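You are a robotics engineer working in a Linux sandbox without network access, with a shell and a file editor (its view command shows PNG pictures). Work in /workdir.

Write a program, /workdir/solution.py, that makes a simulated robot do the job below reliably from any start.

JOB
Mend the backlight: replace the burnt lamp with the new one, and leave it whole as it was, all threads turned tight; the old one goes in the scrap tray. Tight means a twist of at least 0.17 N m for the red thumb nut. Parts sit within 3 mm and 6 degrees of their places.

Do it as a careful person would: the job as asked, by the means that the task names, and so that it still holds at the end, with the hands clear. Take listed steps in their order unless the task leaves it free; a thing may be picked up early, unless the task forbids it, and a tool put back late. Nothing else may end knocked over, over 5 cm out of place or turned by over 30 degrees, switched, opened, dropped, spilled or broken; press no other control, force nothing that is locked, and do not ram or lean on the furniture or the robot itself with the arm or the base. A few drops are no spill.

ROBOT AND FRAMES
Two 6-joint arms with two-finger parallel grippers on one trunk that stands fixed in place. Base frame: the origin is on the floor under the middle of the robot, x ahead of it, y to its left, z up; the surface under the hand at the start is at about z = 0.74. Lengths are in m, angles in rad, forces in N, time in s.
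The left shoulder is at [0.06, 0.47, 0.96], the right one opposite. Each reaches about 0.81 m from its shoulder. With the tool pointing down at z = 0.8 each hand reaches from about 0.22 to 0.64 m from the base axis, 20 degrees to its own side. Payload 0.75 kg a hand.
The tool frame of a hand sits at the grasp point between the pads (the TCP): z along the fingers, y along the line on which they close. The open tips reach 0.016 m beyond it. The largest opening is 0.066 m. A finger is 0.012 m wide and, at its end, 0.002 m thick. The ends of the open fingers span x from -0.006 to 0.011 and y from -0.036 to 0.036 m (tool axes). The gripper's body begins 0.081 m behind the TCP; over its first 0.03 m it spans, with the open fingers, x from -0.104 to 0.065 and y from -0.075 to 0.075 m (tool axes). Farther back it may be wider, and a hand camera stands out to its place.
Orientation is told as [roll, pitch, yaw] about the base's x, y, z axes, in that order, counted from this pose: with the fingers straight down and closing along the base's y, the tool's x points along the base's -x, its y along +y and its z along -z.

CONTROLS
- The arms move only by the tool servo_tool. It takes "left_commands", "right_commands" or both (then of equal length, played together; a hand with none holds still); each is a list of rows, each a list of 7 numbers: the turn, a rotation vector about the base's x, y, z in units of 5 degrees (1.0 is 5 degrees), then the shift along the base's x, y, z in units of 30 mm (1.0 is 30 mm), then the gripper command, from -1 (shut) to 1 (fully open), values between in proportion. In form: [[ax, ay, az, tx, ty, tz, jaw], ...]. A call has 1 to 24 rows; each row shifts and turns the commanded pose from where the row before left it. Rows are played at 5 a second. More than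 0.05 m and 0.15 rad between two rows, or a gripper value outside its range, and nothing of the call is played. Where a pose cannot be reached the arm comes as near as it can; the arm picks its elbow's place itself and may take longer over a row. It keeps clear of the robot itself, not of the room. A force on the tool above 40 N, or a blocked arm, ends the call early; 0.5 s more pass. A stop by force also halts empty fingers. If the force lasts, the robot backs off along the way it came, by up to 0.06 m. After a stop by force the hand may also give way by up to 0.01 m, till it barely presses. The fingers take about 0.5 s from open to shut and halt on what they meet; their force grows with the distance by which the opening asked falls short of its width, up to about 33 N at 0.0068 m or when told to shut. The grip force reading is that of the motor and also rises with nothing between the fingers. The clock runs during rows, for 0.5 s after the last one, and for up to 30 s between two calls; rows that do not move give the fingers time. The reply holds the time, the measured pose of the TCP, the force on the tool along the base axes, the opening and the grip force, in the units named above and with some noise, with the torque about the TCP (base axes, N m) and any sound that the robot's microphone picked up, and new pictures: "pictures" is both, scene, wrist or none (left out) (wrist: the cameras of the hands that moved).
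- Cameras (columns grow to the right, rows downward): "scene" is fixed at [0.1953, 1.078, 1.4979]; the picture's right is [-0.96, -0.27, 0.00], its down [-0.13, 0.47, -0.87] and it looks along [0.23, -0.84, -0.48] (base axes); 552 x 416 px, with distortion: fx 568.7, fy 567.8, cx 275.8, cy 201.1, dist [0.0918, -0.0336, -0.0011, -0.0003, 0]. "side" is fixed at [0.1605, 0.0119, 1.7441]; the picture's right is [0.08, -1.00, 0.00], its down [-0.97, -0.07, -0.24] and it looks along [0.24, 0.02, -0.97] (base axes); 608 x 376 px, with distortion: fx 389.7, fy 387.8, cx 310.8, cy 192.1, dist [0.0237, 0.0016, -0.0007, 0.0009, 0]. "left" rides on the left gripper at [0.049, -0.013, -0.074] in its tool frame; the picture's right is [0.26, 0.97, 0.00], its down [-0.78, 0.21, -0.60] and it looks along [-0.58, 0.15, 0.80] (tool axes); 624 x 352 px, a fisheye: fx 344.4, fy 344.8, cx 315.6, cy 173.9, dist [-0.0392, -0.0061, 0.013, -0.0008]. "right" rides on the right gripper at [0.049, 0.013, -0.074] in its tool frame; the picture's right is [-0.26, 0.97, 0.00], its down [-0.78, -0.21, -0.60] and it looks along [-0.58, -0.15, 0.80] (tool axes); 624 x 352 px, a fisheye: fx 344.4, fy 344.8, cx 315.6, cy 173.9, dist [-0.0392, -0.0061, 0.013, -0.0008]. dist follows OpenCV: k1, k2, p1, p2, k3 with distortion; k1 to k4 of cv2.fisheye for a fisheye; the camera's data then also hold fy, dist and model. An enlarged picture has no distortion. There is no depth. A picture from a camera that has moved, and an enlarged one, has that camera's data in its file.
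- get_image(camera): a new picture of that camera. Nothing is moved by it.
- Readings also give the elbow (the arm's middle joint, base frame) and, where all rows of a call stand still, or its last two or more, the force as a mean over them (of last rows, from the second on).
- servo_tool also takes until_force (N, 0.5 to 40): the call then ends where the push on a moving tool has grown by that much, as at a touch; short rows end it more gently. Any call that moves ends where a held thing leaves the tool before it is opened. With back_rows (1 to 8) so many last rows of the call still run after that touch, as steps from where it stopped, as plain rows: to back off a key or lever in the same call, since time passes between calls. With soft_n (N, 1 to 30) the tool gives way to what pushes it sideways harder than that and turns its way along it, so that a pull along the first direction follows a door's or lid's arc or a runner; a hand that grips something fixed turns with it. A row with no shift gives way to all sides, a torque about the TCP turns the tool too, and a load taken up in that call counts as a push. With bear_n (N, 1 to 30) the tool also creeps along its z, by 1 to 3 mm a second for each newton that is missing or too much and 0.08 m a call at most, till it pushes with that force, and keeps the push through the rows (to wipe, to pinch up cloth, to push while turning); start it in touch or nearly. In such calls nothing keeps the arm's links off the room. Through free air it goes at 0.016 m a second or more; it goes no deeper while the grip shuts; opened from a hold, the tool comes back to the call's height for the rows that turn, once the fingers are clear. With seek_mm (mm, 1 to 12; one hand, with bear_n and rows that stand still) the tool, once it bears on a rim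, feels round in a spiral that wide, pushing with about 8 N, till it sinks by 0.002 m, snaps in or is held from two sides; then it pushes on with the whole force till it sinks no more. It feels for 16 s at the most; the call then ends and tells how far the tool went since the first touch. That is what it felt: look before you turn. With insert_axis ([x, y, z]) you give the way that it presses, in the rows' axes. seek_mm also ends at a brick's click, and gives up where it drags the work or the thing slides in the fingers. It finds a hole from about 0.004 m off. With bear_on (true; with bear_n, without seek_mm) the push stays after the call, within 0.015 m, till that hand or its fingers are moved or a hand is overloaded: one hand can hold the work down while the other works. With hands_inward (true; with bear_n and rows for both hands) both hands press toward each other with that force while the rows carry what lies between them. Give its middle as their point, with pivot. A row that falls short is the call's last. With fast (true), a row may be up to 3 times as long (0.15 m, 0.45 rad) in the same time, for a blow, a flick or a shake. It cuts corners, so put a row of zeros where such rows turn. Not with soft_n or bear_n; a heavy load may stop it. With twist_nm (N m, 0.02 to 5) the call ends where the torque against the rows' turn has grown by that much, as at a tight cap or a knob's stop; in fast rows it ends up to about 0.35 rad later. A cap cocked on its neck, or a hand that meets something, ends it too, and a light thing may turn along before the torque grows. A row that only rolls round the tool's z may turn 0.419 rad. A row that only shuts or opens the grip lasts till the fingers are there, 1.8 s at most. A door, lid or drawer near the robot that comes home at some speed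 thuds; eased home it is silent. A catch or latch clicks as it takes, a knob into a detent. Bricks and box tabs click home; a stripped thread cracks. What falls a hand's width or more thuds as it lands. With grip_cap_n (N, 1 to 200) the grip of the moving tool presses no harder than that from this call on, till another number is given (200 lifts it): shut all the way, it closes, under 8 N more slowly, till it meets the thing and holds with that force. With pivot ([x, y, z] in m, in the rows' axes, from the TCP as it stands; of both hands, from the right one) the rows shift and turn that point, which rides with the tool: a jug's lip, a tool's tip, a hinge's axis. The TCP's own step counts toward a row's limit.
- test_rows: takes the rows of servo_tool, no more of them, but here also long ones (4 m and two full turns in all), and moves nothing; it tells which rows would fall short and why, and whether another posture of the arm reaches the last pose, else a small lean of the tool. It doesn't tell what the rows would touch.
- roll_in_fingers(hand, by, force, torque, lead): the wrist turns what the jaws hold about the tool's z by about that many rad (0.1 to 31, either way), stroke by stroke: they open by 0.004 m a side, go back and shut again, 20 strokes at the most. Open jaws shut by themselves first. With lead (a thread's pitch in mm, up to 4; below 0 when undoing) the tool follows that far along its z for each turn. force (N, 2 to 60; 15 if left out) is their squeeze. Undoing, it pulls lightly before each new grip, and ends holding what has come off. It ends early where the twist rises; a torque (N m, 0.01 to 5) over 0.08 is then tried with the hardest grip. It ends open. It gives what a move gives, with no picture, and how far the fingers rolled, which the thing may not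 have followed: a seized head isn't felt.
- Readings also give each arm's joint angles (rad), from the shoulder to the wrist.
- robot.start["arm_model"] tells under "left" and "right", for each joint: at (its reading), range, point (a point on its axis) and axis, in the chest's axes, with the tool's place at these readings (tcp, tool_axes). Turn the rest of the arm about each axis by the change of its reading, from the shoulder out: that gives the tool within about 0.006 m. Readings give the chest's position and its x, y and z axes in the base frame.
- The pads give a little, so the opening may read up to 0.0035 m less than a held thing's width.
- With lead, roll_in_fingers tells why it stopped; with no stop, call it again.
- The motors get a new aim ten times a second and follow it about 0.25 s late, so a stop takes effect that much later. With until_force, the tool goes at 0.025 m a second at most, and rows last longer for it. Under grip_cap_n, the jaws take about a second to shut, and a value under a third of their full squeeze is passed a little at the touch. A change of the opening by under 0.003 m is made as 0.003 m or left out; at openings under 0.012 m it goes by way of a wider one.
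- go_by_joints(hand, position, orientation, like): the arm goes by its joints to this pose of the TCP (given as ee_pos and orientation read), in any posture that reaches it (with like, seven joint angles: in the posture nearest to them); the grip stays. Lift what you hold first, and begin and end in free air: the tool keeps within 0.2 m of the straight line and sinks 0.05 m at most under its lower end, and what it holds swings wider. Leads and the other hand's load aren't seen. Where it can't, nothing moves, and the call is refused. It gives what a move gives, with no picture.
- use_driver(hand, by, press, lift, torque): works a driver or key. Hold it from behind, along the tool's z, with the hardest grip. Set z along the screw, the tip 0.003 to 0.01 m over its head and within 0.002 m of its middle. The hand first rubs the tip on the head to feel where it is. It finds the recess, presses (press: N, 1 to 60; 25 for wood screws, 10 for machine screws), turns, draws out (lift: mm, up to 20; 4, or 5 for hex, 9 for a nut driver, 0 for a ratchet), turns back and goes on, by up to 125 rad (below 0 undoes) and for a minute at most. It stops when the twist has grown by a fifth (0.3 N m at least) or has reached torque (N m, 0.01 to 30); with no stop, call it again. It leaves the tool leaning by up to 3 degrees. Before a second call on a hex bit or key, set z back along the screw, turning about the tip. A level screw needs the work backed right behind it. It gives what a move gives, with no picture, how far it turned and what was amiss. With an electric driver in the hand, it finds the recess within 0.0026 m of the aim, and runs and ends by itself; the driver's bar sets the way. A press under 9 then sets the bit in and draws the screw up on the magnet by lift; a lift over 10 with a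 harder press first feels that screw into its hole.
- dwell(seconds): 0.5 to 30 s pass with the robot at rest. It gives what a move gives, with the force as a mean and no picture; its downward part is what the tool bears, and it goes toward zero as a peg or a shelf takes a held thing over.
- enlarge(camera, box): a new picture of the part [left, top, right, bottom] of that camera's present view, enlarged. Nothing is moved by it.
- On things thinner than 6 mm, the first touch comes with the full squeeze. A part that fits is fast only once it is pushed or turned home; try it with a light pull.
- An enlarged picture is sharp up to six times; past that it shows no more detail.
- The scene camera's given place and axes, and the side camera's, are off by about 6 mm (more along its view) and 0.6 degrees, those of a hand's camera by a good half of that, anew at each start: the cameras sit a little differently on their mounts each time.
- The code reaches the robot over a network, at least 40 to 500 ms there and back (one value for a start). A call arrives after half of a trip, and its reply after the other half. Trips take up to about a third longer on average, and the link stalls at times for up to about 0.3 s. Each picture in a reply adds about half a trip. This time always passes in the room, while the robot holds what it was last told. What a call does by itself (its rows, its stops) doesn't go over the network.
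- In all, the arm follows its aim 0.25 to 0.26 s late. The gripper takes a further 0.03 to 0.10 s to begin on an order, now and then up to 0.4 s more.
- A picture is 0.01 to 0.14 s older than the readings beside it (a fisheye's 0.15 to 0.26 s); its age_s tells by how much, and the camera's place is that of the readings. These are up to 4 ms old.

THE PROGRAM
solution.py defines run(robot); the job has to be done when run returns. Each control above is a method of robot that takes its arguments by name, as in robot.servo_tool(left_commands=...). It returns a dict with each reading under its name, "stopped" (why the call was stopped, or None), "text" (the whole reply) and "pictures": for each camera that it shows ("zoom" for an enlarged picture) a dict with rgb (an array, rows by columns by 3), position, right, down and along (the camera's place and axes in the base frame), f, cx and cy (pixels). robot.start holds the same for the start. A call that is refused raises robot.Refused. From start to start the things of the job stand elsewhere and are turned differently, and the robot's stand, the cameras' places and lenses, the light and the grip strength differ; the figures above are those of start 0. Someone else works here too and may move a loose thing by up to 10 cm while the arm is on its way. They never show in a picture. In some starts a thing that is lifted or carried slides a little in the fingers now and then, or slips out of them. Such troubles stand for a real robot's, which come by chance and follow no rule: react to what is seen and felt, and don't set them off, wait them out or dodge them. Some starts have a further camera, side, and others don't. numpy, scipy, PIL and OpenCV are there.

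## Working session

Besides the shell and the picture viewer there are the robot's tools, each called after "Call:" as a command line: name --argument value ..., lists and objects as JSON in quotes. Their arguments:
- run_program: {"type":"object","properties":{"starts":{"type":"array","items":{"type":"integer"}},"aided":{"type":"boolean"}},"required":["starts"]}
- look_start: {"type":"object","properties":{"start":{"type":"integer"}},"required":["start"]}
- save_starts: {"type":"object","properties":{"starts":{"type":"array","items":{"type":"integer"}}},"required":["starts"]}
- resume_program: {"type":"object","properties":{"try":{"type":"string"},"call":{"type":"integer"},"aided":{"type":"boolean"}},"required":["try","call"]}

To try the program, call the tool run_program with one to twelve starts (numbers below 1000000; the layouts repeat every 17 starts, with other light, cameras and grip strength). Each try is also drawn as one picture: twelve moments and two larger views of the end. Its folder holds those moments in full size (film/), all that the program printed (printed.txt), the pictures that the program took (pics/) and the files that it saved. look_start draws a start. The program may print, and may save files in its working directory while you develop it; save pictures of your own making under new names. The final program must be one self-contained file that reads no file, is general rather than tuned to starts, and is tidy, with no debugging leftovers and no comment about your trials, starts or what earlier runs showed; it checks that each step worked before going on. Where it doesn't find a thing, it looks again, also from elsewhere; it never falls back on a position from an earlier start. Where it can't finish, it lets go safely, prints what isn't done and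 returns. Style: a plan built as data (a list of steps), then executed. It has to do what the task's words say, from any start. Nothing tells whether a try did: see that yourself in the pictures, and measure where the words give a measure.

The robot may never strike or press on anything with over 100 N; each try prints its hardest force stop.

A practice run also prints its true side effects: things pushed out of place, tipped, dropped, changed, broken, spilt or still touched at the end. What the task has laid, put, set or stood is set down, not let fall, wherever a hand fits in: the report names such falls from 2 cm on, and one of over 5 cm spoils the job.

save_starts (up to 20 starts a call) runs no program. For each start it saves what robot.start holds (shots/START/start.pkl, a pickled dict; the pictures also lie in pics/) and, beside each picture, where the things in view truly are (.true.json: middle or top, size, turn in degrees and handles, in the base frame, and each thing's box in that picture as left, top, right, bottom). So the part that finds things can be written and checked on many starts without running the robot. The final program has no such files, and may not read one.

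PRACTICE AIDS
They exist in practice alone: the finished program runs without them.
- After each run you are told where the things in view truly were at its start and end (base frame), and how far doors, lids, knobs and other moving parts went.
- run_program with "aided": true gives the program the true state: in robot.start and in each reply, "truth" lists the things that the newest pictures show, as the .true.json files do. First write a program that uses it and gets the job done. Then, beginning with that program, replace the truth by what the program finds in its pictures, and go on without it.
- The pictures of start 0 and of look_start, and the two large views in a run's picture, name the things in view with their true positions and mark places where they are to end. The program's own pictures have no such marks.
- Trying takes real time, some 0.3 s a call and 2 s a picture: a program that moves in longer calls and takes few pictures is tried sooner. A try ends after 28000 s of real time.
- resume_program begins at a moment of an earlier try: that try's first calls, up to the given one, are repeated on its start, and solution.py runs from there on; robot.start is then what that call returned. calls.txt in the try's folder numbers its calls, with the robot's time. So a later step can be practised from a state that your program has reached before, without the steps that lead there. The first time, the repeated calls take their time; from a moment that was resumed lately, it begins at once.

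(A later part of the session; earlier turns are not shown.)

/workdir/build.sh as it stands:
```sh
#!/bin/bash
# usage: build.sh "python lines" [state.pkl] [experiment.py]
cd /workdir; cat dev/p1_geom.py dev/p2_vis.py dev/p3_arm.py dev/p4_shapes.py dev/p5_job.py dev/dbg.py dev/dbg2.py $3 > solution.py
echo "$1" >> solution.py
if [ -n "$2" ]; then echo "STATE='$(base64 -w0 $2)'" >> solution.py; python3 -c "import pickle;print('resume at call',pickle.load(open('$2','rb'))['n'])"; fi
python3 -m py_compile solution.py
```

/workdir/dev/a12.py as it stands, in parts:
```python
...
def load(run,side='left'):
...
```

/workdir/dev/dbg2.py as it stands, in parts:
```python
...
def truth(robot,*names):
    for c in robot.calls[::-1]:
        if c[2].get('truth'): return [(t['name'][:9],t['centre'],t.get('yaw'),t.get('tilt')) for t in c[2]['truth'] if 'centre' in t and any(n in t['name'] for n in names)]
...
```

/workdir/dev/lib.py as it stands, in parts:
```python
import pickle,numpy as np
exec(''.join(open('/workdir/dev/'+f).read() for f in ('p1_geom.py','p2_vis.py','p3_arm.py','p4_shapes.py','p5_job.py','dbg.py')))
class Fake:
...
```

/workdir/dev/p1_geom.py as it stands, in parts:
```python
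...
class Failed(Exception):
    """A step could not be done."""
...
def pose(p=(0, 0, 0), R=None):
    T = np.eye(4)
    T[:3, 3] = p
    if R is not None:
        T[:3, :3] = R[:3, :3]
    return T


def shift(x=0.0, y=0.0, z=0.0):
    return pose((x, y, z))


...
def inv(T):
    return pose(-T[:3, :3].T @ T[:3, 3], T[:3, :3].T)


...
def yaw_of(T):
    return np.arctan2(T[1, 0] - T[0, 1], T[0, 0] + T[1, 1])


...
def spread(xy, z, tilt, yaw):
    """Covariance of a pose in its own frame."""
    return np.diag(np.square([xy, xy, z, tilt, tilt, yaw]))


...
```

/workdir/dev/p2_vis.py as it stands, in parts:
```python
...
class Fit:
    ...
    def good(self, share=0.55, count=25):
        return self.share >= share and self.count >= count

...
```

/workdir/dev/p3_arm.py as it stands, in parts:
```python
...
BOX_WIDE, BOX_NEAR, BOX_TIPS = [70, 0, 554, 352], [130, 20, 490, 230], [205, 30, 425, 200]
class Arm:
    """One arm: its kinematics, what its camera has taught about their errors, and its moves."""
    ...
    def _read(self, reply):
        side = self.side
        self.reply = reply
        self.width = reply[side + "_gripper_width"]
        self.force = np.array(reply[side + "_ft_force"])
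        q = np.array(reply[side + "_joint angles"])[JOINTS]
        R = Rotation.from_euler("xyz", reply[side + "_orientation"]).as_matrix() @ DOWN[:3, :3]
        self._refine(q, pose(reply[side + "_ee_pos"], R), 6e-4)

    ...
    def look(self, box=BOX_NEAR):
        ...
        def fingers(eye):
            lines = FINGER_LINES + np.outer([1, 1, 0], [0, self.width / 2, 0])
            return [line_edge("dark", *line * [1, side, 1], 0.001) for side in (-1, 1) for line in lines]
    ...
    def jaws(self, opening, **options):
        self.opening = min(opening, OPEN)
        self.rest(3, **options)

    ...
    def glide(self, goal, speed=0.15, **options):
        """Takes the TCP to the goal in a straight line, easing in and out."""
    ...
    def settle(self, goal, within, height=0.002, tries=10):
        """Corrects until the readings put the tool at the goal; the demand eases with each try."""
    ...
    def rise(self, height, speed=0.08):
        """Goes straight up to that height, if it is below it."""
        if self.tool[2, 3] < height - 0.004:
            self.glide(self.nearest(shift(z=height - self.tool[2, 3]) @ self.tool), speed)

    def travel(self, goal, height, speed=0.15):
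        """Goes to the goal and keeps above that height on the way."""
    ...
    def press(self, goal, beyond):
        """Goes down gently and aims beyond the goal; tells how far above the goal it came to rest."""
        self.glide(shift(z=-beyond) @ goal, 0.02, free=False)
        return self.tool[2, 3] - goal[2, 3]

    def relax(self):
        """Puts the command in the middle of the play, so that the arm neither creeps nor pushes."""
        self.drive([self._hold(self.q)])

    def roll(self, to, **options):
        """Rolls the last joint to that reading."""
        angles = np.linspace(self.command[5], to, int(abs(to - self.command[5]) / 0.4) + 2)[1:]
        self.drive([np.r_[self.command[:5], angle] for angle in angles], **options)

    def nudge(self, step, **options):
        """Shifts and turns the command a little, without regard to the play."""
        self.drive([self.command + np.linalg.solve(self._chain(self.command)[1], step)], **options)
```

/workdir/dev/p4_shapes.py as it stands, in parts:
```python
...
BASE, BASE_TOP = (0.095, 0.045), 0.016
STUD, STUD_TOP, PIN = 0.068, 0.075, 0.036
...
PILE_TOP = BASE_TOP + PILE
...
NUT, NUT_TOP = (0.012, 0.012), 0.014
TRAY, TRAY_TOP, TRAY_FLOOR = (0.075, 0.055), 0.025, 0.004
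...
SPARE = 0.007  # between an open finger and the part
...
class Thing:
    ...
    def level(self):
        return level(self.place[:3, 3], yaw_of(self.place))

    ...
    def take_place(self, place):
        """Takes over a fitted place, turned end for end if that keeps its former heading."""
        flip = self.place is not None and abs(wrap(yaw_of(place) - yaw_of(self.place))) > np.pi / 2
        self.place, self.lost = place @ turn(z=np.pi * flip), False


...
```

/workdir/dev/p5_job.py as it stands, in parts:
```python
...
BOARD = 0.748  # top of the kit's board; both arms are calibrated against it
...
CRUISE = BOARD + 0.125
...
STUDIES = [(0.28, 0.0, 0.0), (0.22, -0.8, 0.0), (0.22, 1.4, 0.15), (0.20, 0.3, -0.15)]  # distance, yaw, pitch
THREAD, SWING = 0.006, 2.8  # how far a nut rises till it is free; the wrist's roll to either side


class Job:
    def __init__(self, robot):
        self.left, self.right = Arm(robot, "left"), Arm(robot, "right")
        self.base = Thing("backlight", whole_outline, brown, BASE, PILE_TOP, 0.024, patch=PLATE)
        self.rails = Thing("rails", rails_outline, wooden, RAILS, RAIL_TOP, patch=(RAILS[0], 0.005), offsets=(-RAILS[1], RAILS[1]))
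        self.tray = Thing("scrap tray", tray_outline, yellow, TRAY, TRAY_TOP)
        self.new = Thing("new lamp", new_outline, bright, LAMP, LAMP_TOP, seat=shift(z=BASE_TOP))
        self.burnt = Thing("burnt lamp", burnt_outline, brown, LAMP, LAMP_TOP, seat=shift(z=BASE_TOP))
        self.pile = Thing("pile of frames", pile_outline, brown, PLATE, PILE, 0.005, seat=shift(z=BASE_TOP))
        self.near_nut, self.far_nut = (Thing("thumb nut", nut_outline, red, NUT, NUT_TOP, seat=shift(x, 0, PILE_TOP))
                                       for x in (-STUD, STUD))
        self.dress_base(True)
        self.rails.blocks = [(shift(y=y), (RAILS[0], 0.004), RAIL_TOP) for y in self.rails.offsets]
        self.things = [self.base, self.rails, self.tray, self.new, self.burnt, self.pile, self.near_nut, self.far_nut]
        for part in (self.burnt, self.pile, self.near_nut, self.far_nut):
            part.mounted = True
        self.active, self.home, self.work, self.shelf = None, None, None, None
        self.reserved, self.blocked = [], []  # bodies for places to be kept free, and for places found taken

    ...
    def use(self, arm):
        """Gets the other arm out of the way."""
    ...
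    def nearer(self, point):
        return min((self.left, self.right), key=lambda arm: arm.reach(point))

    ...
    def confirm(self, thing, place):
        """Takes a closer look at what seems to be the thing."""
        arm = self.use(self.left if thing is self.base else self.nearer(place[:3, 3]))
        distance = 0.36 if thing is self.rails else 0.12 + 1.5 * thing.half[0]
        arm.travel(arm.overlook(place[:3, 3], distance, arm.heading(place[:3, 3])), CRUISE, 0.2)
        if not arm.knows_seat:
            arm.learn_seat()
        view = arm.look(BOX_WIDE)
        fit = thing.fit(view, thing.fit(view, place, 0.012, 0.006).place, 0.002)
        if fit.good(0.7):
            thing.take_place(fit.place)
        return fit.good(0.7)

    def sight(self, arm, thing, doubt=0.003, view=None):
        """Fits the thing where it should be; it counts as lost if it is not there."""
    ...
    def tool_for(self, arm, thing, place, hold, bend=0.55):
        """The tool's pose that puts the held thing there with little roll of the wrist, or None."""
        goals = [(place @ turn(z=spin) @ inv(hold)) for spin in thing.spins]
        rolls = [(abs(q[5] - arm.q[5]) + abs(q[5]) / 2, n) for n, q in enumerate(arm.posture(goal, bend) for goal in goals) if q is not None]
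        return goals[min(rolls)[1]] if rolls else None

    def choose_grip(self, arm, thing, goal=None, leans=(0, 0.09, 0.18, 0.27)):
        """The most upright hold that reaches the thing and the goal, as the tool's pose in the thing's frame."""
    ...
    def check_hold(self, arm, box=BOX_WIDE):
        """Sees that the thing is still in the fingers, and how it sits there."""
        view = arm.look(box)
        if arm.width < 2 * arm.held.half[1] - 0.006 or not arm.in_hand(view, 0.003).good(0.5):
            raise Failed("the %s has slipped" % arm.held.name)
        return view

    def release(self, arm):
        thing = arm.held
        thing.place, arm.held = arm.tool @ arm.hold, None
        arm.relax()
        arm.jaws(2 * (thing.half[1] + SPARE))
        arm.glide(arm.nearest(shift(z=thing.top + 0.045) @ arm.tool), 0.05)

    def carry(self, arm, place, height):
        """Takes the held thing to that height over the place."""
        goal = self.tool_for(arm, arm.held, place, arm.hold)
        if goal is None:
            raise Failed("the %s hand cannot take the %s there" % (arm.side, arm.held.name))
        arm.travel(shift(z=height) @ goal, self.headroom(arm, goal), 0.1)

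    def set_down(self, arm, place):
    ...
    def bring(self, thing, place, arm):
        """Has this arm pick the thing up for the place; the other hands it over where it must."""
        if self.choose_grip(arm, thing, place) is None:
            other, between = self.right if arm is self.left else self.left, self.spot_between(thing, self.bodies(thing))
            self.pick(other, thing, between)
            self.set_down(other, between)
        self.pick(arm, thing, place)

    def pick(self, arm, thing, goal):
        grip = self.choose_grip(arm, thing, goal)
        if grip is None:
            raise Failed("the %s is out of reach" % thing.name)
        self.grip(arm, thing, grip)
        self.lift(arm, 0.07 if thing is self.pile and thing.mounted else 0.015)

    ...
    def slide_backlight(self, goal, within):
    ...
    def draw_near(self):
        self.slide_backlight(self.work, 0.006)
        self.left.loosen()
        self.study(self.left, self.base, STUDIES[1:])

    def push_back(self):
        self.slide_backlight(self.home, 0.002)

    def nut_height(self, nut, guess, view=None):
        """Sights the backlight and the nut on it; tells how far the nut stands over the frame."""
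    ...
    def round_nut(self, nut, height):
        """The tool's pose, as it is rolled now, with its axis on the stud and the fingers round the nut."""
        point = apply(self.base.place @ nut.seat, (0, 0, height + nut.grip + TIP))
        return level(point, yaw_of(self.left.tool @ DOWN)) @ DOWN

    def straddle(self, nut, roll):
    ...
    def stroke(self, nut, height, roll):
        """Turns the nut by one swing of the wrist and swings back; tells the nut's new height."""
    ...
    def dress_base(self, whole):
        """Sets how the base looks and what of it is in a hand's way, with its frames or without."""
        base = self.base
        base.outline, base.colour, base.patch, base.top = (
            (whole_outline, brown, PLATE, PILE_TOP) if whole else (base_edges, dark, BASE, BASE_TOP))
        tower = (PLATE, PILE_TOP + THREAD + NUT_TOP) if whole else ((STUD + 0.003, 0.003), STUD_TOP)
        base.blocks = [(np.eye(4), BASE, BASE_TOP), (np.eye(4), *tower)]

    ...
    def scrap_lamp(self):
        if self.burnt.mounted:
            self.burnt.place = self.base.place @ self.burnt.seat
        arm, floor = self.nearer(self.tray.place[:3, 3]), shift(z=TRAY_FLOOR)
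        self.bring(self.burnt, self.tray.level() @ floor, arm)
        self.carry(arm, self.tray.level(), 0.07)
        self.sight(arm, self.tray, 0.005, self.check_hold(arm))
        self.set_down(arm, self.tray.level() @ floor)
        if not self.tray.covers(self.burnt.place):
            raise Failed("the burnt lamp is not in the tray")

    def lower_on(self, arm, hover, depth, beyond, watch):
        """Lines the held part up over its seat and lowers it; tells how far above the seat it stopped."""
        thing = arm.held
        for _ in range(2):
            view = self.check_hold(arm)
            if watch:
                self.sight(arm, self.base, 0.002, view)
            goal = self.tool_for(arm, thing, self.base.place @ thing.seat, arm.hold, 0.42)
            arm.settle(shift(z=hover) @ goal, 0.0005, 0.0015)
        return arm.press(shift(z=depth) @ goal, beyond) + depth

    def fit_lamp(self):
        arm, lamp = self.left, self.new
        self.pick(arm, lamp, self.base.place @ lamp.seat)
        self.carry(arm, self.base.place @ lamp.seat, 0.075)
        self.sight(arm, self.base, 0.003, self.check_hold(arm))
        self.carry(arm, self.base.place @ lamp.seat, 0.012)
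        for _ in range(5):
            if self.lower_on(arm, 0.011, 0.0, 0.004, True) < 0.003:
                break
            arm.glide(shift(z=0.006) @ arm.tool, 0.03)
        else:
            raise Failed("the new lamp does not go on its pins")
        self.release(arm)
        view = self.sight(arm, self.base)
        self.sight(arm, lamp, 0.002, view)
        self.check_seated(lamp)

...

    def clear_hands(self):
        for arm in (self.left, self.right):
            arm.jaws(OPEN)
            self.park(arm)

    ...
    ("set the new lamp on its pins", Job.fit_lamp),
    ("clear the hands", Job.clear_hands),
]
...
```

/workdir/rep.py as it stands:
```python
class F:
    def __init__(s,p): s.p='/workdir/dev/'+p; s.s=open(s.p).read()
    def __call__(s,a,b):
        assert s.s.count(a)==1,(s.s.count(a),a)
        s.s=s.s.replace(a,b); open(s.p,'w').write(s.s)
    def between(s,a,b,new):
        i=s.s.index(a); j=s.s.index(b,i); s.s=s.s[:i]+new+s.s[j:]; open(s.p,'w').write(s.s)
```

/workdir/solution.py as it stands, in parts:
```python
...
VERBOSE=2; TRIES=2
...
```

View /workdir/start0/pics/000_scene.png

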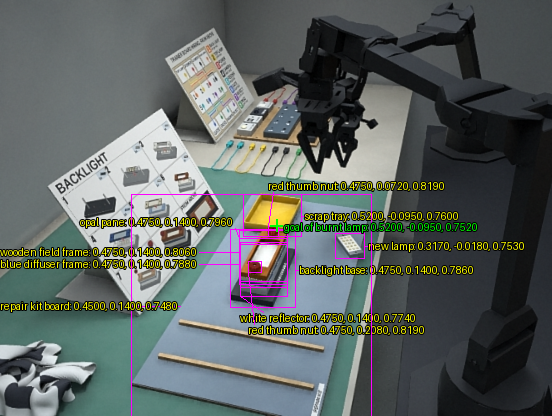

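```bash
cd /workdir; ls runs; ls runs/033_start12 | head -50; tail -60 runs/033_start12/printed.txt
```

```text
002_start2
004_start2
005_start19
005_start2
006_start5
007_start2
008_start2
009_start2
010_start2
011_start2
012_start2
013_start2
014_start2
015_start2
016_start2
017_start2
018_start2
019_start2
020_start2
021_start2
022_start2
023_start2
024_start2
025_start2
026_start2
027_start0
027_start12
027_start14
027_start16
027_start20
027_start27
027_start4
027_start9
028_start12
029_start12
030_start12
031_start12
032_start12
033_start12
calls.pkl
calls.txt
film
film.png
log.pkl
pics
printed.txt
solution.py
state_nut_low.pkl
state_nut_on.pkl
None
   #336 sight l thumb nut (360.6 354.2 748.1|-29.8 t0.0) 1.0 69
   #340 sight l thumb nut (360.5 354.4 748.1|-29.8 t0.0) 1.0 70
   #349 in hand thumb nut [-1.0, 0.8, -0.0] [-0.0, -0.0, -0.0] 1.0 40 w 0.0229
   #354 in hand thumb nut [-0.3, 0.1, -0.0] [-0.0, -0.0, -0.0] 1.0 39 w 0.0229
   #354 sight l backlight (368.5 109.1 747.6|-91.3 t0.1) 1.0 118
   #363 press thumb nut from [-0.1, 0.2, -8.3] to [-1.1, 1.0, -5.4] [0.63, 0.43, -0.22] F [-4.8  3.9 14.9]
h14.8 rest 11.4 [('red thumb', [0.373, 0.177, 0.83], -30.0, 3), ('red thumb', [0.372, 0.044, 0.819], -90.0, 0), ('backlight', [0.371, 0.112, 0.786], -90.0, 0)]
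   #374 press thumb nut from [-0.3, 0.1, -7.7] to [-0.1, 0.4, -3.4] [0.22, 0.08, 0.37] F [-2.   2.3 12.9]
h5.6 rest 9.4 [('red thumb', [0.371, 0.18, 0.825], -30.0, 0), ('red thumb', [0.372, 0.044, 0.819], -90.0, 0), ('backlight', [0.371, 0.112, 0.786], -90.0, 0)]
   #388 press thumb nut from [-0.5, 0.3, -8.0] to [-1.7, 2.4, -4.0] [0.39, 0.54, -0.04] F [ 0.   0.3 13.6]
h15.0 rest 10.0 [('red thumb', [0.373, 0.177, 0.829], -30.0, 8), ('red thumb', [0.372, 0.044, 0.819], -90.0, 0), ('backlight', [0.371, 0.112, 0.786], -90.0, 0)]
   #401 press thumb nut from [-0.5, 0.2, -8.5] to [-0.8, 0.6, -2.3] [0.08, -0.05, -0.03] F [-0.7  1.9 10.9]
h6.8 rest 8.3 [('red thumb', [0.371, 0.18, 0.826], -29.0, 7), ('red thumb', [0.372, 0.044, 0.819], -90.0, 0), ('backlight', [0.371, 0.112, 0.786], -90.0, 0)]
   #416 press thumb nut from [-0.2, -0.1, -7.6] to [-0.5, 0.4, 0.1] [0.03, -0.13, 0.13] F [-0.5  1.5 10.7]
h6.6 rest 5.9 [('red thumb', [0.371, 0.179, 0.826], -30.0, 6), ('red thumb', [0.372, 0.044, 0.819], -90.0, 0), ('backlight', [0.371, 0.112, 0.786], -90.0, 0)]
   #423 press thumb nut from [-0.5, 0.1, -6.8] to [-1.2, 0.9, -2.3] [0.38, 0.25, -0.2] F [-0.8 -0.5 13.7]
h6.8 rest 8.3 [('red thumb', [0.371, 0.179, 0.826], -29.0, 7), ('red thumb', [0.372, 0.044, 0.819], -90.0, 0), ('backlight', [0.371, 0.112, 0.786], -90.0, 0)]
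   #432 press thumb nut from [0.1, 0.3, -7.4] to [-0.3, -0.0, 0.6] [0.04, 0.08, -0.41] F [ 1.5 -1.3 12. ]
h6.5 rest 5.4 [('red thumb', [0.371, 0.179, 0.825], -29.0, 5), ('red thumb', [0.372, 0.044, 0.819], -90.0, 0), ('backlight', [0.371, 0.112, 0.786], -90.0, 0)]
h5.6 h6.0 h5.2 h4.3 h3.4 h2.6 h1.7 h0.8 [('red thumb', [0.371, 0.18, 0.819], -150.0, 0), ('red thumb', [0.372, 0.044, 0.819], -90.0, 0), ('backlight', [0.371, 0.112, 0.786], -90.0, 0)]
```

```bash
cd /workdir; cat > dev/e21.py <<'EOF'
def experiment(job):
    arm,base=job.left,job.base; robot=arm.robot; nut=job.near_nut
    h=job.nut_height(nut,0.001); print(truth(robot,'thumb','base'))
    for s in range(2):
        arm.settle(job.round_nut(nut,h),0.001); arm.jaws(0.0); n=0
        for to in np.arange(SWING-0.2,-SWING-0.01,-0.2):
            arm.roll(to); n+=1
            tz=arm.reply['left_ft_torque'][2]; lag=arm.q[5]-arm.command[5]
            t=''
            if n%5==0 or lag>0.012: arm.look(BOX_TIPS); t=[(x[1][2],x[2]) for x in truth(robot,'thumb','base')]
            print('%.1f tz %.2f lag %.3f Fz %.1f'%(to,tz,lag,arm.force[2]),t)
            if lag>0.012: cnt=globals().get('cnt',0)+1; globals()['cnt']=cnt
            if globals().get('cnt',0)>4: return
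        arm.jaws(0.038); arm.roll(SWING); h=job.nut_height(nut,0.0)
EOF
./build.sh "VERBOSE=1" runs/033_start12/state_nut_low.pkl dev/e21.py; tail -5 runs/033_start12/calls.txt
```

```text
resume at call 480
476 690.8 s servo_tool
477 692.2 s servo_tool
478 695.7 s servo_tool
479 696.6 s servo_tool
480 696.8 s enlarge
```

Call:
resume_program --try "033_start12" --call 480 --aided true

```text
start 12: the program ran to its end; ended at 734 s after 47 calls; force stops 0; side effects: lb base was pushed out of place; lb nut0 is still touched; picture: runs/034_start12/film.png
truly, at the start (base frame, m): new lamp middle [0.32, -0.151, 0.753], turned 142.0 degrees; white reflector middle [0.475, 0.04, 0.774], turned -90.0 degrees; blue diffuser frame middle [0.475, 0.04, 0.788], turned -90.0 degrees; opal pane middle [0.475, 0.04, 0.796], turned -90.0 degrees; wooden field frame middle [0.475, 0.04, 0.806], turned -90.0 degrees; red thumb nut middle [0.475, 0.108, 0.819], turned -90.0 degrees; red thumb nut middle [0.475, -0.028, 0.819], turned -90.0 degrees; scrap tray top [0.496, -0.172, 0.752], turned -130.0 degrees; repair kit board middle [0.45, 0.04, 0.748], turned -90.0 degrees; backlight base middle [0.475, 0.04, 0.786], turned -90.0 degrees; scrap tray middle [0.496, -0.172, 0.76], turned 50.0 degrees; backlight leaflet middle [0.736, 0.066, 0.873], turned -91.0 degrees
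truly, at the end (base frame, m): new lamp middle [0.377, 0.268, 0.753], turned 1.0 degrees; white reflector middle [0.371, 0.112, 0.774], turned -89.0 degrees; blue diffuser frame middle [0.371, 0.112, 0.788], turned -89.0 degrees; opal pane middle [0.371, 0.112, 0.796], turned -89.0 degrees; wooden field frame middle [0.371, 0.112, 0.806], turned -89.0 degrees; red thumb nut middle [0.37, 0.18, 0.819], turned -69.0 degrees; red thumb nut middle [0.371, 0.044, 0.819], turned -89.0 degrees; scrap tray top [0.496, -0.172, 0.752], turned -130.0 degrees; backlight base middle [0.371, 0.112, 0.786], turned -89.0 degrees; repair kit board middle [0.45, 0.04, 0.748], turned -90.0 degrees; backlight leaflet middle [0.736, 0.066, 0.873], turned -91.0 degrees; scrap tray middle [0.496, -0.172, 0.76], turned 50.0 degrees
h0.7 [('red thumb', [0.371, 0.18, 0.819], -150.0, 0), ('red thumb', [0.372, 0.044, 0.819], -90.0, 0), ('backlight', [0.371, 0.112, 0.786], -90.0, 0)]
2.6 tz -0.01 lag 0.006 Fz 3.5 
2.4 tz 0.07 lag 0.008 Fz 0.8 
2.2 tz 0.03 lag 0.009 Fz 0.4 
2.0 tz -0.02 lag 0.005 Fz 4.6 
1.8 tz 0.08 lag 0.009 Fz 0.7 [(0.819, 153.0), (0.819, -90.0), (0.786, -90.0)]
1.6 tz 0.05 lag 0.004 Fz 4.1 
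1.4 tz 0.02 lag 0.010 Fz 5.8 
1.2 tz 0.03 lag 0.005 Fz 4.4 
1.0 tz 0.05 lag 0.005 Fz 4.8 
0.8 tz 0.03 lag 0.009 Fz 3.0 [(0.819, 96.0), (0.819, -90.0), (0.786, -90.0)]
0.6 tz 0.09 lag 0.008 Fz 2.6 
0.4 tz 0.09 lag 0.007 Fz 2.8 
0.2 tz 0.09 lag 0.007 Fz 3.1 
-0.0 tz 0.06 lag 0.005 Fz 0.7 
-0.2 tz 0.03 lag 0.009 Fz 2.6 [(0.819, 39.0), (0.819, -90.0), (0.786, -90.0)]
-0.4 tz 0.09 lag 0.009 Fz -0.2 
-0.6 tz 0.05 lag 0.007 Fz 0.0 
-0.8 tz 0.07 lag 0.004 Fz -0.4 
-1.0 tz 0.06 lag 0.005 Fz -0.8 
-1.2 tz 0.08 lag 0.006 Fz -0.7 [(0.819, -19.0), (0.819, -90.0), (0.786, -90.0)]
-1.4 tz 0.13 lag 0.011 Fz -0.9 
-1.6 tz 0.20 lag 0.019 Fz -0.4 [(0.819, -41.0), (0.819, -90.0), (0.786, -90.0)]
-1.8 tz 0.25 lag 0.029 Fz 0.1 [(0.819, -52.0), (0.819, -90.0), (0.786, -90.0)]
-2.0 tz 0.36 lag 0.038 Fz 0.2 [(0.819, -61.0), (0.819, -90.0), (0.786, -90.0)]
-2.2 tz 0.45 lag 0.045 Fz 0.5 [(0.819, -69.0), (0.819, -90.0), (0.786, -90.0)]
-2.4 tz 0.28 lag 0.028 Fz -0.3 [(0.819, -69.0), (0.819, -89.0), (0.786, -89.0)]
```

```bash
cd /workdir; python3 - <<'EOF'
import pickle
s,c=pickle.load(open('runs/034_start12/calls.pkl','rb'))
for n,k,r in c[-4:]:
    print(n,[l for l in r['text'].split('\n') if not l.startswith(('right','chest'))])
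print([ (i,l) for i,(n,k,r) in enumerate(c) for l in r['text'].split('\n') if 'sound' in l or 'heard' in l])
print(c[-1][2]['truth'])
EOF
```

```text
enlarge ['2.54 times; it has an f, cx and cy of its own']
servo_tool ['t: 732.9', 'left_ee_pos: [0.3731, 0.1807, 0.8328]', 'left_orientation: [0.026, -0.005, -3.091]', 'left_ft_force: [2.3, -1.3, 1.5]', 'left_ft_torque: [0.37, 0.09, 0.28]', 'left_gripper_width: 0.0226', 'left_gripper_force: 33.1', 'left_joint angles: [0.737, 0.433, 0.0, 1.761, 0.028, 0.934, -2.372]', 'left_elbow: [0.193, 0.3489, 1.207]', "left joints allow a turn about the tool's z of: [0.524, -5.411]"]
servo_tool ['t: 733.8', 'left_ee_pos: [0.3732, 0.1806, 0.8328]', 'left_orientation: [0.028, -0.007, -3.096]', 'left_ft_force: [0.3, -0.1, -0.3]', 'left_mean force: [1.62, -0.56, -0.54]', 'left_ft_torque: [0.27, -0.11, 0.23]', 'left_gripper_width: 0.0226', 'left_gripper_force: 33.0', 'left_joint angles: [0.735, 0.433, 0.0, 1.761, 0.03, 0.934, -2.381]', 'left_elbow: [0.193, 0.3489, 1.207]', "left joints allow a turn about the tool's z of: [0.524, -5.411]"]
enlarge ['2.54 times; it has an f, cx and cy of its own']
[]
[{'name': 'new lamp', 'centre': [0.377, 0.268, 0.753], 'size': [0.086, 0.034, 0.01], 'yaw': 1.0, 'tilt': 0, 'foot_top_z': [0.748, 0.758]}, {'name': 'white reflector', 'centre': [0.371, 0.112, 0.774], 'size': [0.16, 0.056, 0.02], 'yaw': -89.0, 'tilt': 0, 'foot_top_z': [0.764, 0.784]}, {'name': 'blue diffuser frame', 'centre': [0.371, 0.112, 0.788], 'size': [0.16, 0.056, 0.008], 'yaw': -89.0, 'tilt': 0, 'foot_top_z': [0.784, 0.792]}, {'name': 'opal pane', 'centre': [0.371, 0.112, 0.796], 'size': [0.16, 0.056, 0.008], 'yaw': -89.0, 'tilt': 0, 'foot_top_z': [0.792, 0.8]}, {'name': 'wooden field frame', 'centre': [0.371, 0.112, 0.806], 'size': [0.16, 0.056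, 0.012], 'yaw': -89.0, 'tilt': 0, 'foot_top_z': [0.8, 0.812]}, {'name': 'red thumb nut', 'centre': [0.37, 0.18, 0.819], 'size': [0.024, 0.024, 0.014], 'yaw': -69.0, 'tilt': 0, 'foot_top_z': [0.812, 0.826]}, {'name': 'red thumb nut', 'centre': [0.371, 0.044, 0.819], 'size': [0.024, 0.024, 0.014], 'yaw': -89.0, 'tilt': 0, 'foot_top_z': [0.812, 0.826]}, {'name': 'scrap tray', 'top': [0.496, -0.172, 0.752], 'size': [0.142, 0.102], 'yaw': -130.0}, {'name': 'backlight base', 'centre': [0.371, 0.112, 0.786], 'size': [0.19, 0.09, 0.075], 'yaw': -89.0, 'tilt': 0, 'foot_top_z': [0.748, 0.823]}, {'name': 'repair kit board', 'centre': [0.45, 0.04, 0.748], 'size': [0.68, 0.32, 0.016], 'yaw': -90.0, 'tilt': 0, 'foot_top_z': [0.74, 0.756]}, {'name': 'backlight leaflet', 'centre': [0.736, 0.066, 0.873], 'size': [0.42, 0.193, 0.265], 'yaw': -91.0, 'tilt': 0, 'foot_top_z': [0.74, 1.005]}, {'name': 'scrap tray', 'centre': [0.496, -0.172, 0.76], 'size': [0.15, 0.11, 0.025], 'yaw': 50.0, 'tilt': 0, 'foot_top_z': [0.748, 0.773]}]
```

```bash
cd /workdir; python3 - <<'EOF'
import pickle,numpy as np
s,c=pickle.load(open('runs/034_start12/calls.pkl','rb'))
for n,k,r in c[-18:]:
    if n=='servo_tool': print(np.abs(np.array(k['left_commands'])[:,:3]).sum().round(1),r['left_ft_torque'],r['left_joint angles'][6],r['left_gripper_width'],r['left_gripper_force'])
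# grip force in other starts
import glob
for d in sorted(glob.glob('runs/027*')):
    s,c=pickle.load(open(d+'/calls.pkl','rb'))
    print(d,max(r.get('left_gripper_force',0) for n,k,r in c),max(r.get('right_gripper_force',0) for n,k,r in c),len(c))
# torque after full strokes
s,c=pickle.load(open('runs/033_start12/calls.pkl','rb'))
print([(round(np.array(k['left_commands'])[:,2].sum()*0.0873,1),k['left_commands'][0][6]<-0.9,r['left_ft_torque'][2]) for n,k,r in c if n=='servo_tool' and abs(np.array(k['left_commands'])[:,2].sum())>50])
EOF
```

```text
0.0 [-0.15, -0.22, 0.07] -1.201 0.0226 32.8
2.4 [0.0, 0.01, 0.13] -1.389 0.0226 32.7
2.4 [-0.08, 0.07, 0.2] -1.581 0.0226 32.3
0.0 [-0.05, -0.04, 0.1] -1.59 0.0226 32.7
2.4 [-0.11, 0.02, 0.25] -1.77 0.0226 32.9
0.0 [-0.22, -0.04, 0.21] -1.778 0.0226 32.5
2.4 [-0.06, -0.07, 0.36] -1.962 0.0226 33.2
0.0 [0.07, -0.1, 0.21] -1.974 0.0226 33.5
2.4 [-0.01, -0.04, 0.45] -2.155 0.0229 33.3
0.0 [0.06, -0.02, 0.38] -2.164 0.0229 33.4
2.4 [0.37, 0.09, 0.28] -2.372 0.0226 33.1
0.0 [0.27, -0.11, 0.23] -2.381 0.0226 33.0
runs/027_start0 0.1 0.2 12
runs/027_start12 0.2 0.1 12
runs/027_start14 0.1 0.2 12
runs/027_start16 0.1 0.2 2
runs/027_start20 0.1 0.1 2
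runs/027_start27 0.1 0.1 12
runs/027_start4 0.1 0.1 12
runs/027_start9 0.1 0.1 12
[(np.float64(-5.6), True, 0.01), (np.float64(5.6), False, -0.02), (np.float64(-5.6), True, 0.02), (np.float64(5.6), False, -0.03), (np.float64(-5.6), True, 0.07), (np.float64(5.6), False, -0.03), (np.float64(-5.6), True, 0.03), (np.float64(5.6), False, -0.05), (np.float64(-5.6), True, -0.02), (np.float64(5.6), False, -0.02), (np.float64(-5.6), True, 0.01), (np.float64(5.6), False, 0.03)]
```

```bash
cd /workdir; python3 - <<'EOF'
from rep import F
f=F('p3_arm.py')
f('''        self.force = np.array(reply[side + "_ft_force"])
''','''        self.force, self.twist = np.array(reply[side + "_ft_force"]), reply[side + "_ft_torque"][2]
''')
f('''    def nudge(self, step''','''    def wind(self, end, twist):
        """Rolls clockwise toward that reading, step by step, till the twist is felt; tells whether it was."""
        felt = 0.0
        while felt < twist and self.command[5] > end:
            self.roll(max(self.command[5] - np.clip(1.5 * (twist - felt), 0.07, 0.35), end))
            felt = self.twist
            if felt > twist / 2:
                felt = np.mean([self.rest() or self.twist for _ in range(3)])
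        return felt >= twist

    def nudge(self, step''')
f=F('p5_job.py')
f('''THREAD, SWING = 0.006, 2.8  # how far a nut rises till it is free; the wrist's roll to either side
''','''THREAD, SWING = 0.006, 2.8  # how far a nut rises till it is free; the wrist's roll to either side
TIGHT = 0.27  # N m as read: the 0.17 asked for, the wrist's friction and a margin
''')
f('''        self.slide_backlight(self.work, 0.006)
''','''        self.slide_backlight(self.work, 0.006)
        self.home_errors = self.home_errors if self.home_errors is not None else self.left.errors
''')
f('''        self.slide_backlight(self.home, 0.002)
''','''        self.left.errors = self.home_errors
        self.slide_backlight(self.home, 0.002)
''')
f('''self.active, self.home, self.work, self.shelf = None, None, None, None''','''self.active, self.home, self.home_errors, self.work, self.shelf = None, None, None, None, None''')
f.between('''    def lower_on(self''','''    def fit_lamp''','''    def lower_on(self, arm, hover, depth, beyond=0.0, aside=(0, 0, 0)):
        """Lines the held part up over its seat and lowers it; tells how far above the seat it stopped."""
        thing = arm.held
        for _ in range(2):
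            view = self.check_hold(arm)
            if thing is not self.pile:
                self.sight(arm, self.base, 0.002, view)
            goal = self.tool_for(arm, thing, self.base.place @ thing.seat, arm.hold, 0.42) @ pose(aside)
            arm.settle(shift(z=hover) @ goal, 0.0005, 0.0015)
        return arm.press(shift(z=depth) @ goal, beyond) + depth

''')
f("self.lower_on(arm, 0.011, 0.0, 0.004, True)","self.lower_on(arm, 0.011, 0.0, 0.004)")
f('''    def clear_hands(self):''','''    def refit_pile(self):
        arm, pile, tips = self.use(self.left), self.pile, STUD_TOP - BASE_TOP
        seat = self.base.place @ pile.seat
        grip = self.choose_grip(arm, pile, seat)
        arm.travel(shift(z=tips + 0.005) @ self.tool_for(arm, pile, seat, inv(grip)), CRUISE)
        self.sight(arm, self.base, 0.002)
        self.pick(arm, pile, seat)
        self.carry(arm, self.base.place @ pile.seat, tips + 0.016)
        for aside in [(0, 0, 0)] * 2 + [(0.0015 * x, 0.0015 * y, 0) for x, y in ((1, 0), (-1, 0), (0, 1), (0, -1))]:
            if self.lower_on(arm, tips + 0.006, tips - 0.007, 0.0, aside) < tips - 0.004:
                break
            arm.glide(shift(z=0.006) @ arm.tool, 0.03)
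        else:
            raise Failed("the frames do not go on the studs")
        goal = self.tool_for(arm, pile, self.base.place @ pile.seat, arm.hold, 0.42)
        for height in (0.04, 0.028, 0.016, 0.006):
            if arm.press(shift(z=height) @ goal, 0.0) > 0.005:
                raise Failed("the frames jam on the studs")
        arm.press(goal, 0.003)
        self.release(arm)
        self.dress_base(True)
        self.sight(arm, self.base)
        pile.mounted = True

    def put_on_nut(self, nut):
        """First rests the nut on the stud's tip, which shows how deep it sits in the fingers."""
        arm, tip = self.left, STUD_TOP - PILE_TOP
        self.pick(arm, nut, self.base.place @ nut.seat)
        self.carry(arm, self.base.place @ nut.seat, tip + 0.014)
        for number in range(6):
            self.lower_on(arm, tip + (0.003 if number else 0.007), THREAD, 0.0, (0, 0 if number else 0.007, 0))
            view = self.sight(arm, self.base, 0.002)
            rest = inv(self.base.place @ nut.seat) @ arm.tool @ arm.hold
            if number and rest[2, 3] < tip - 0.002:
                break
            rest[2, 3], view.doubt = tip, spread(1e-5, 1e-5, 1e-5, 1e-5)
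            fit = nut.fit(view, self.base.place @ nut.seat @ rest, 0.003, 1e-5)
            if fit.good(0.6):
                arm.hold = inv(arm.tool) @ fit.place
            arm.glide(shift(z=0.004) @ arm.tool, 0.03)
        else:
            raise Failed("the thumb nut does not go on its stud")
        self.release(arm)
        if abs(self.nut_height(nut, THREAD) - THREAD) > 0.002:
            raise Failed("the thumb nut does not sit on its stud")
        nut.mounted = True

    def tighten(self, nut):
        arm, height = self.left, self.straddle(nut, SWING)
        for number in range(14):
            if height > 0.0016:
                height = self.stroke(nut, height, -SWING)
                continue
            arm.settle(self.round_nut(nut, height), 0.001)
            arm.jaws(0.0)
            tight = arm.wind(-SWING, TIGHT - 0.015 * max(number - 9, 0))
            arm.relax()
            arm.jaws(2 * (NUT[1] + SPARE))
            if tight:
                return arm.rise(CRUISE)
            arm.roll(SWING)
            height = self.nut_height(nut, height)
        raise Failed("the thumb nut does not get tight")

    def clear_hands(self):''')
f('''    ("clear the hands"''','''    ("put the frames back on the studs", Job.refit_pile),
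    ("put the near thumb nut on its stud", Job.put_on_nut, "near_nut"),
    ("screw it down tight", Job.tighten, "near_nut"),
    ("put the far thumb nut on its stud", Job.put_on_nut, "far_nut"),
    ("screw it down tight", Job.tighten, "far_nut"),
    ("check the near thumb nut again", Job.tighten, "near_nut"),
    ("slide the backlight back to its place", Job.push_back),
    ("clear the hands"''')
f('''        thing.take_place(fit.place)
        return view
''','''        thing.take_place(fit.place)
        return view
''')
f('''        arm, floor = self.nearer(self.tray.place[:3, 3]), shift(z=TRAY_FLOOR)
''','''        arm, floor = self.nearer(self.tray.place[:3, 3]), shift(z=TRAY_FLOOR)
''')
EOF
cat >> dev/dbg2.py <<'EOF'
_wind=Arm.wind
def _w(s,end,tw):
    q=s.command[5]; r=_wind(s,end,tw)
    if VERBOSE: print('wind %.1f>%.2f %s tz%.2f lag%.3f'%(q,s.command[5],r,s.twist,s.q[5]-s.command[5]))
    return r
Arm.wind=_w
EOF
grep -n "rest" dev/p3_arm.py | head; grep -n "place\[2, 3\]" dev/p5_job.py
```

```text
104:            self.rest()
201:    def rest(self, rows=1, **options):
206:        self.rest(3, **options)
278:    def nearest(self, goal):
287:            self.glide(self.nearest(shift(z=height - self.tool[2, 3]) @ self.tool), speed)
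294:                self.glide(self.nearest(shift(z=height - goal[2, 3]) @ goal), speed)
296:        self.glide(self.nearest(goal), speed)
308:        """Goes down gently and aims beyond the goal; tells how far above the goal it came to rest."""
328:                felt = np.mean([self.rest() or self.twist for _ in range(3)])
254:        thing.place[2, 3] = place[2, 3]
326:            arm.shove(shift(z=self.base.place[2, 3] - goal[2, 3]) @ goal @ inv(arm.hold))
```

```bash
cd /workdir; python3 - <<'EOF'
from rep import F
f=F('p3_arm.py')
f('''            felt = self.twist
            if felt > twist / 2:
                felt = np.mean([self.rest() or self.twist for _ in range(3)])
        return felt >= twist
''','''            felt = self.twist if self.twist < twist / 2 else np.mean([self.twist_at_rest() for _ in range(3)])
        return felt >= twist

    def twist_at_rest(self):
        self.rest()
        return self.twist
''')
f=F('p5_job.py')
f('''        self.home_errors = self.home_errors if self.home_errors is not None else self.left.errors
''','')
f('''        self.home, yaw = self.base.level(), yaw_of(self.base.place)
''','''        self.home, self.home_errors, yaw = self.base.level(), self.left.errors, yaw_of(self.base.place)
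''')
f.between('''        arm, floor = self.nearer(self.tray''','''        if not self.tray.covers''','''        arm = self.nearer(self.tray.place[:3, 3])
        self.bring(self.burnt, self.tray.level(BOARD + TRAY_FLOOR), arm)
        self.carry(arm, self.tray.level(BOARD), 0.07)
        self.sight(arm, self.tray, 0.005, self.check_hold(arm))
        self.set_down(arm, self.tray.level(BOARD + TRAY_FLOOR))
''')
f('''        thing.place = level(np.r_[thing.place[:2, 3], BOARD], yaw_of(thing.place))
''','''        thing.place = thing.level(BOARD)
''')
f('''        if not fit.good(0.65):
            thing.lost = True''','''        if not fit.good(0.45 if thing is self.burnt else 0.65):
            thing.lost = True''')
f=F('p4_shapes.py')
f('''    def level(self):
        return level(self.place[:3, 3], yaw_of(self.place))
''','''    def level(self, height=None):
        return level(np.r_[self.place[:2, 3], height or self.place[2, 3]], yaw_of(self.place))
''')
EOF
./build.sh "VERBOSE=1; TRIES=2"
```

```text
(no output)
```

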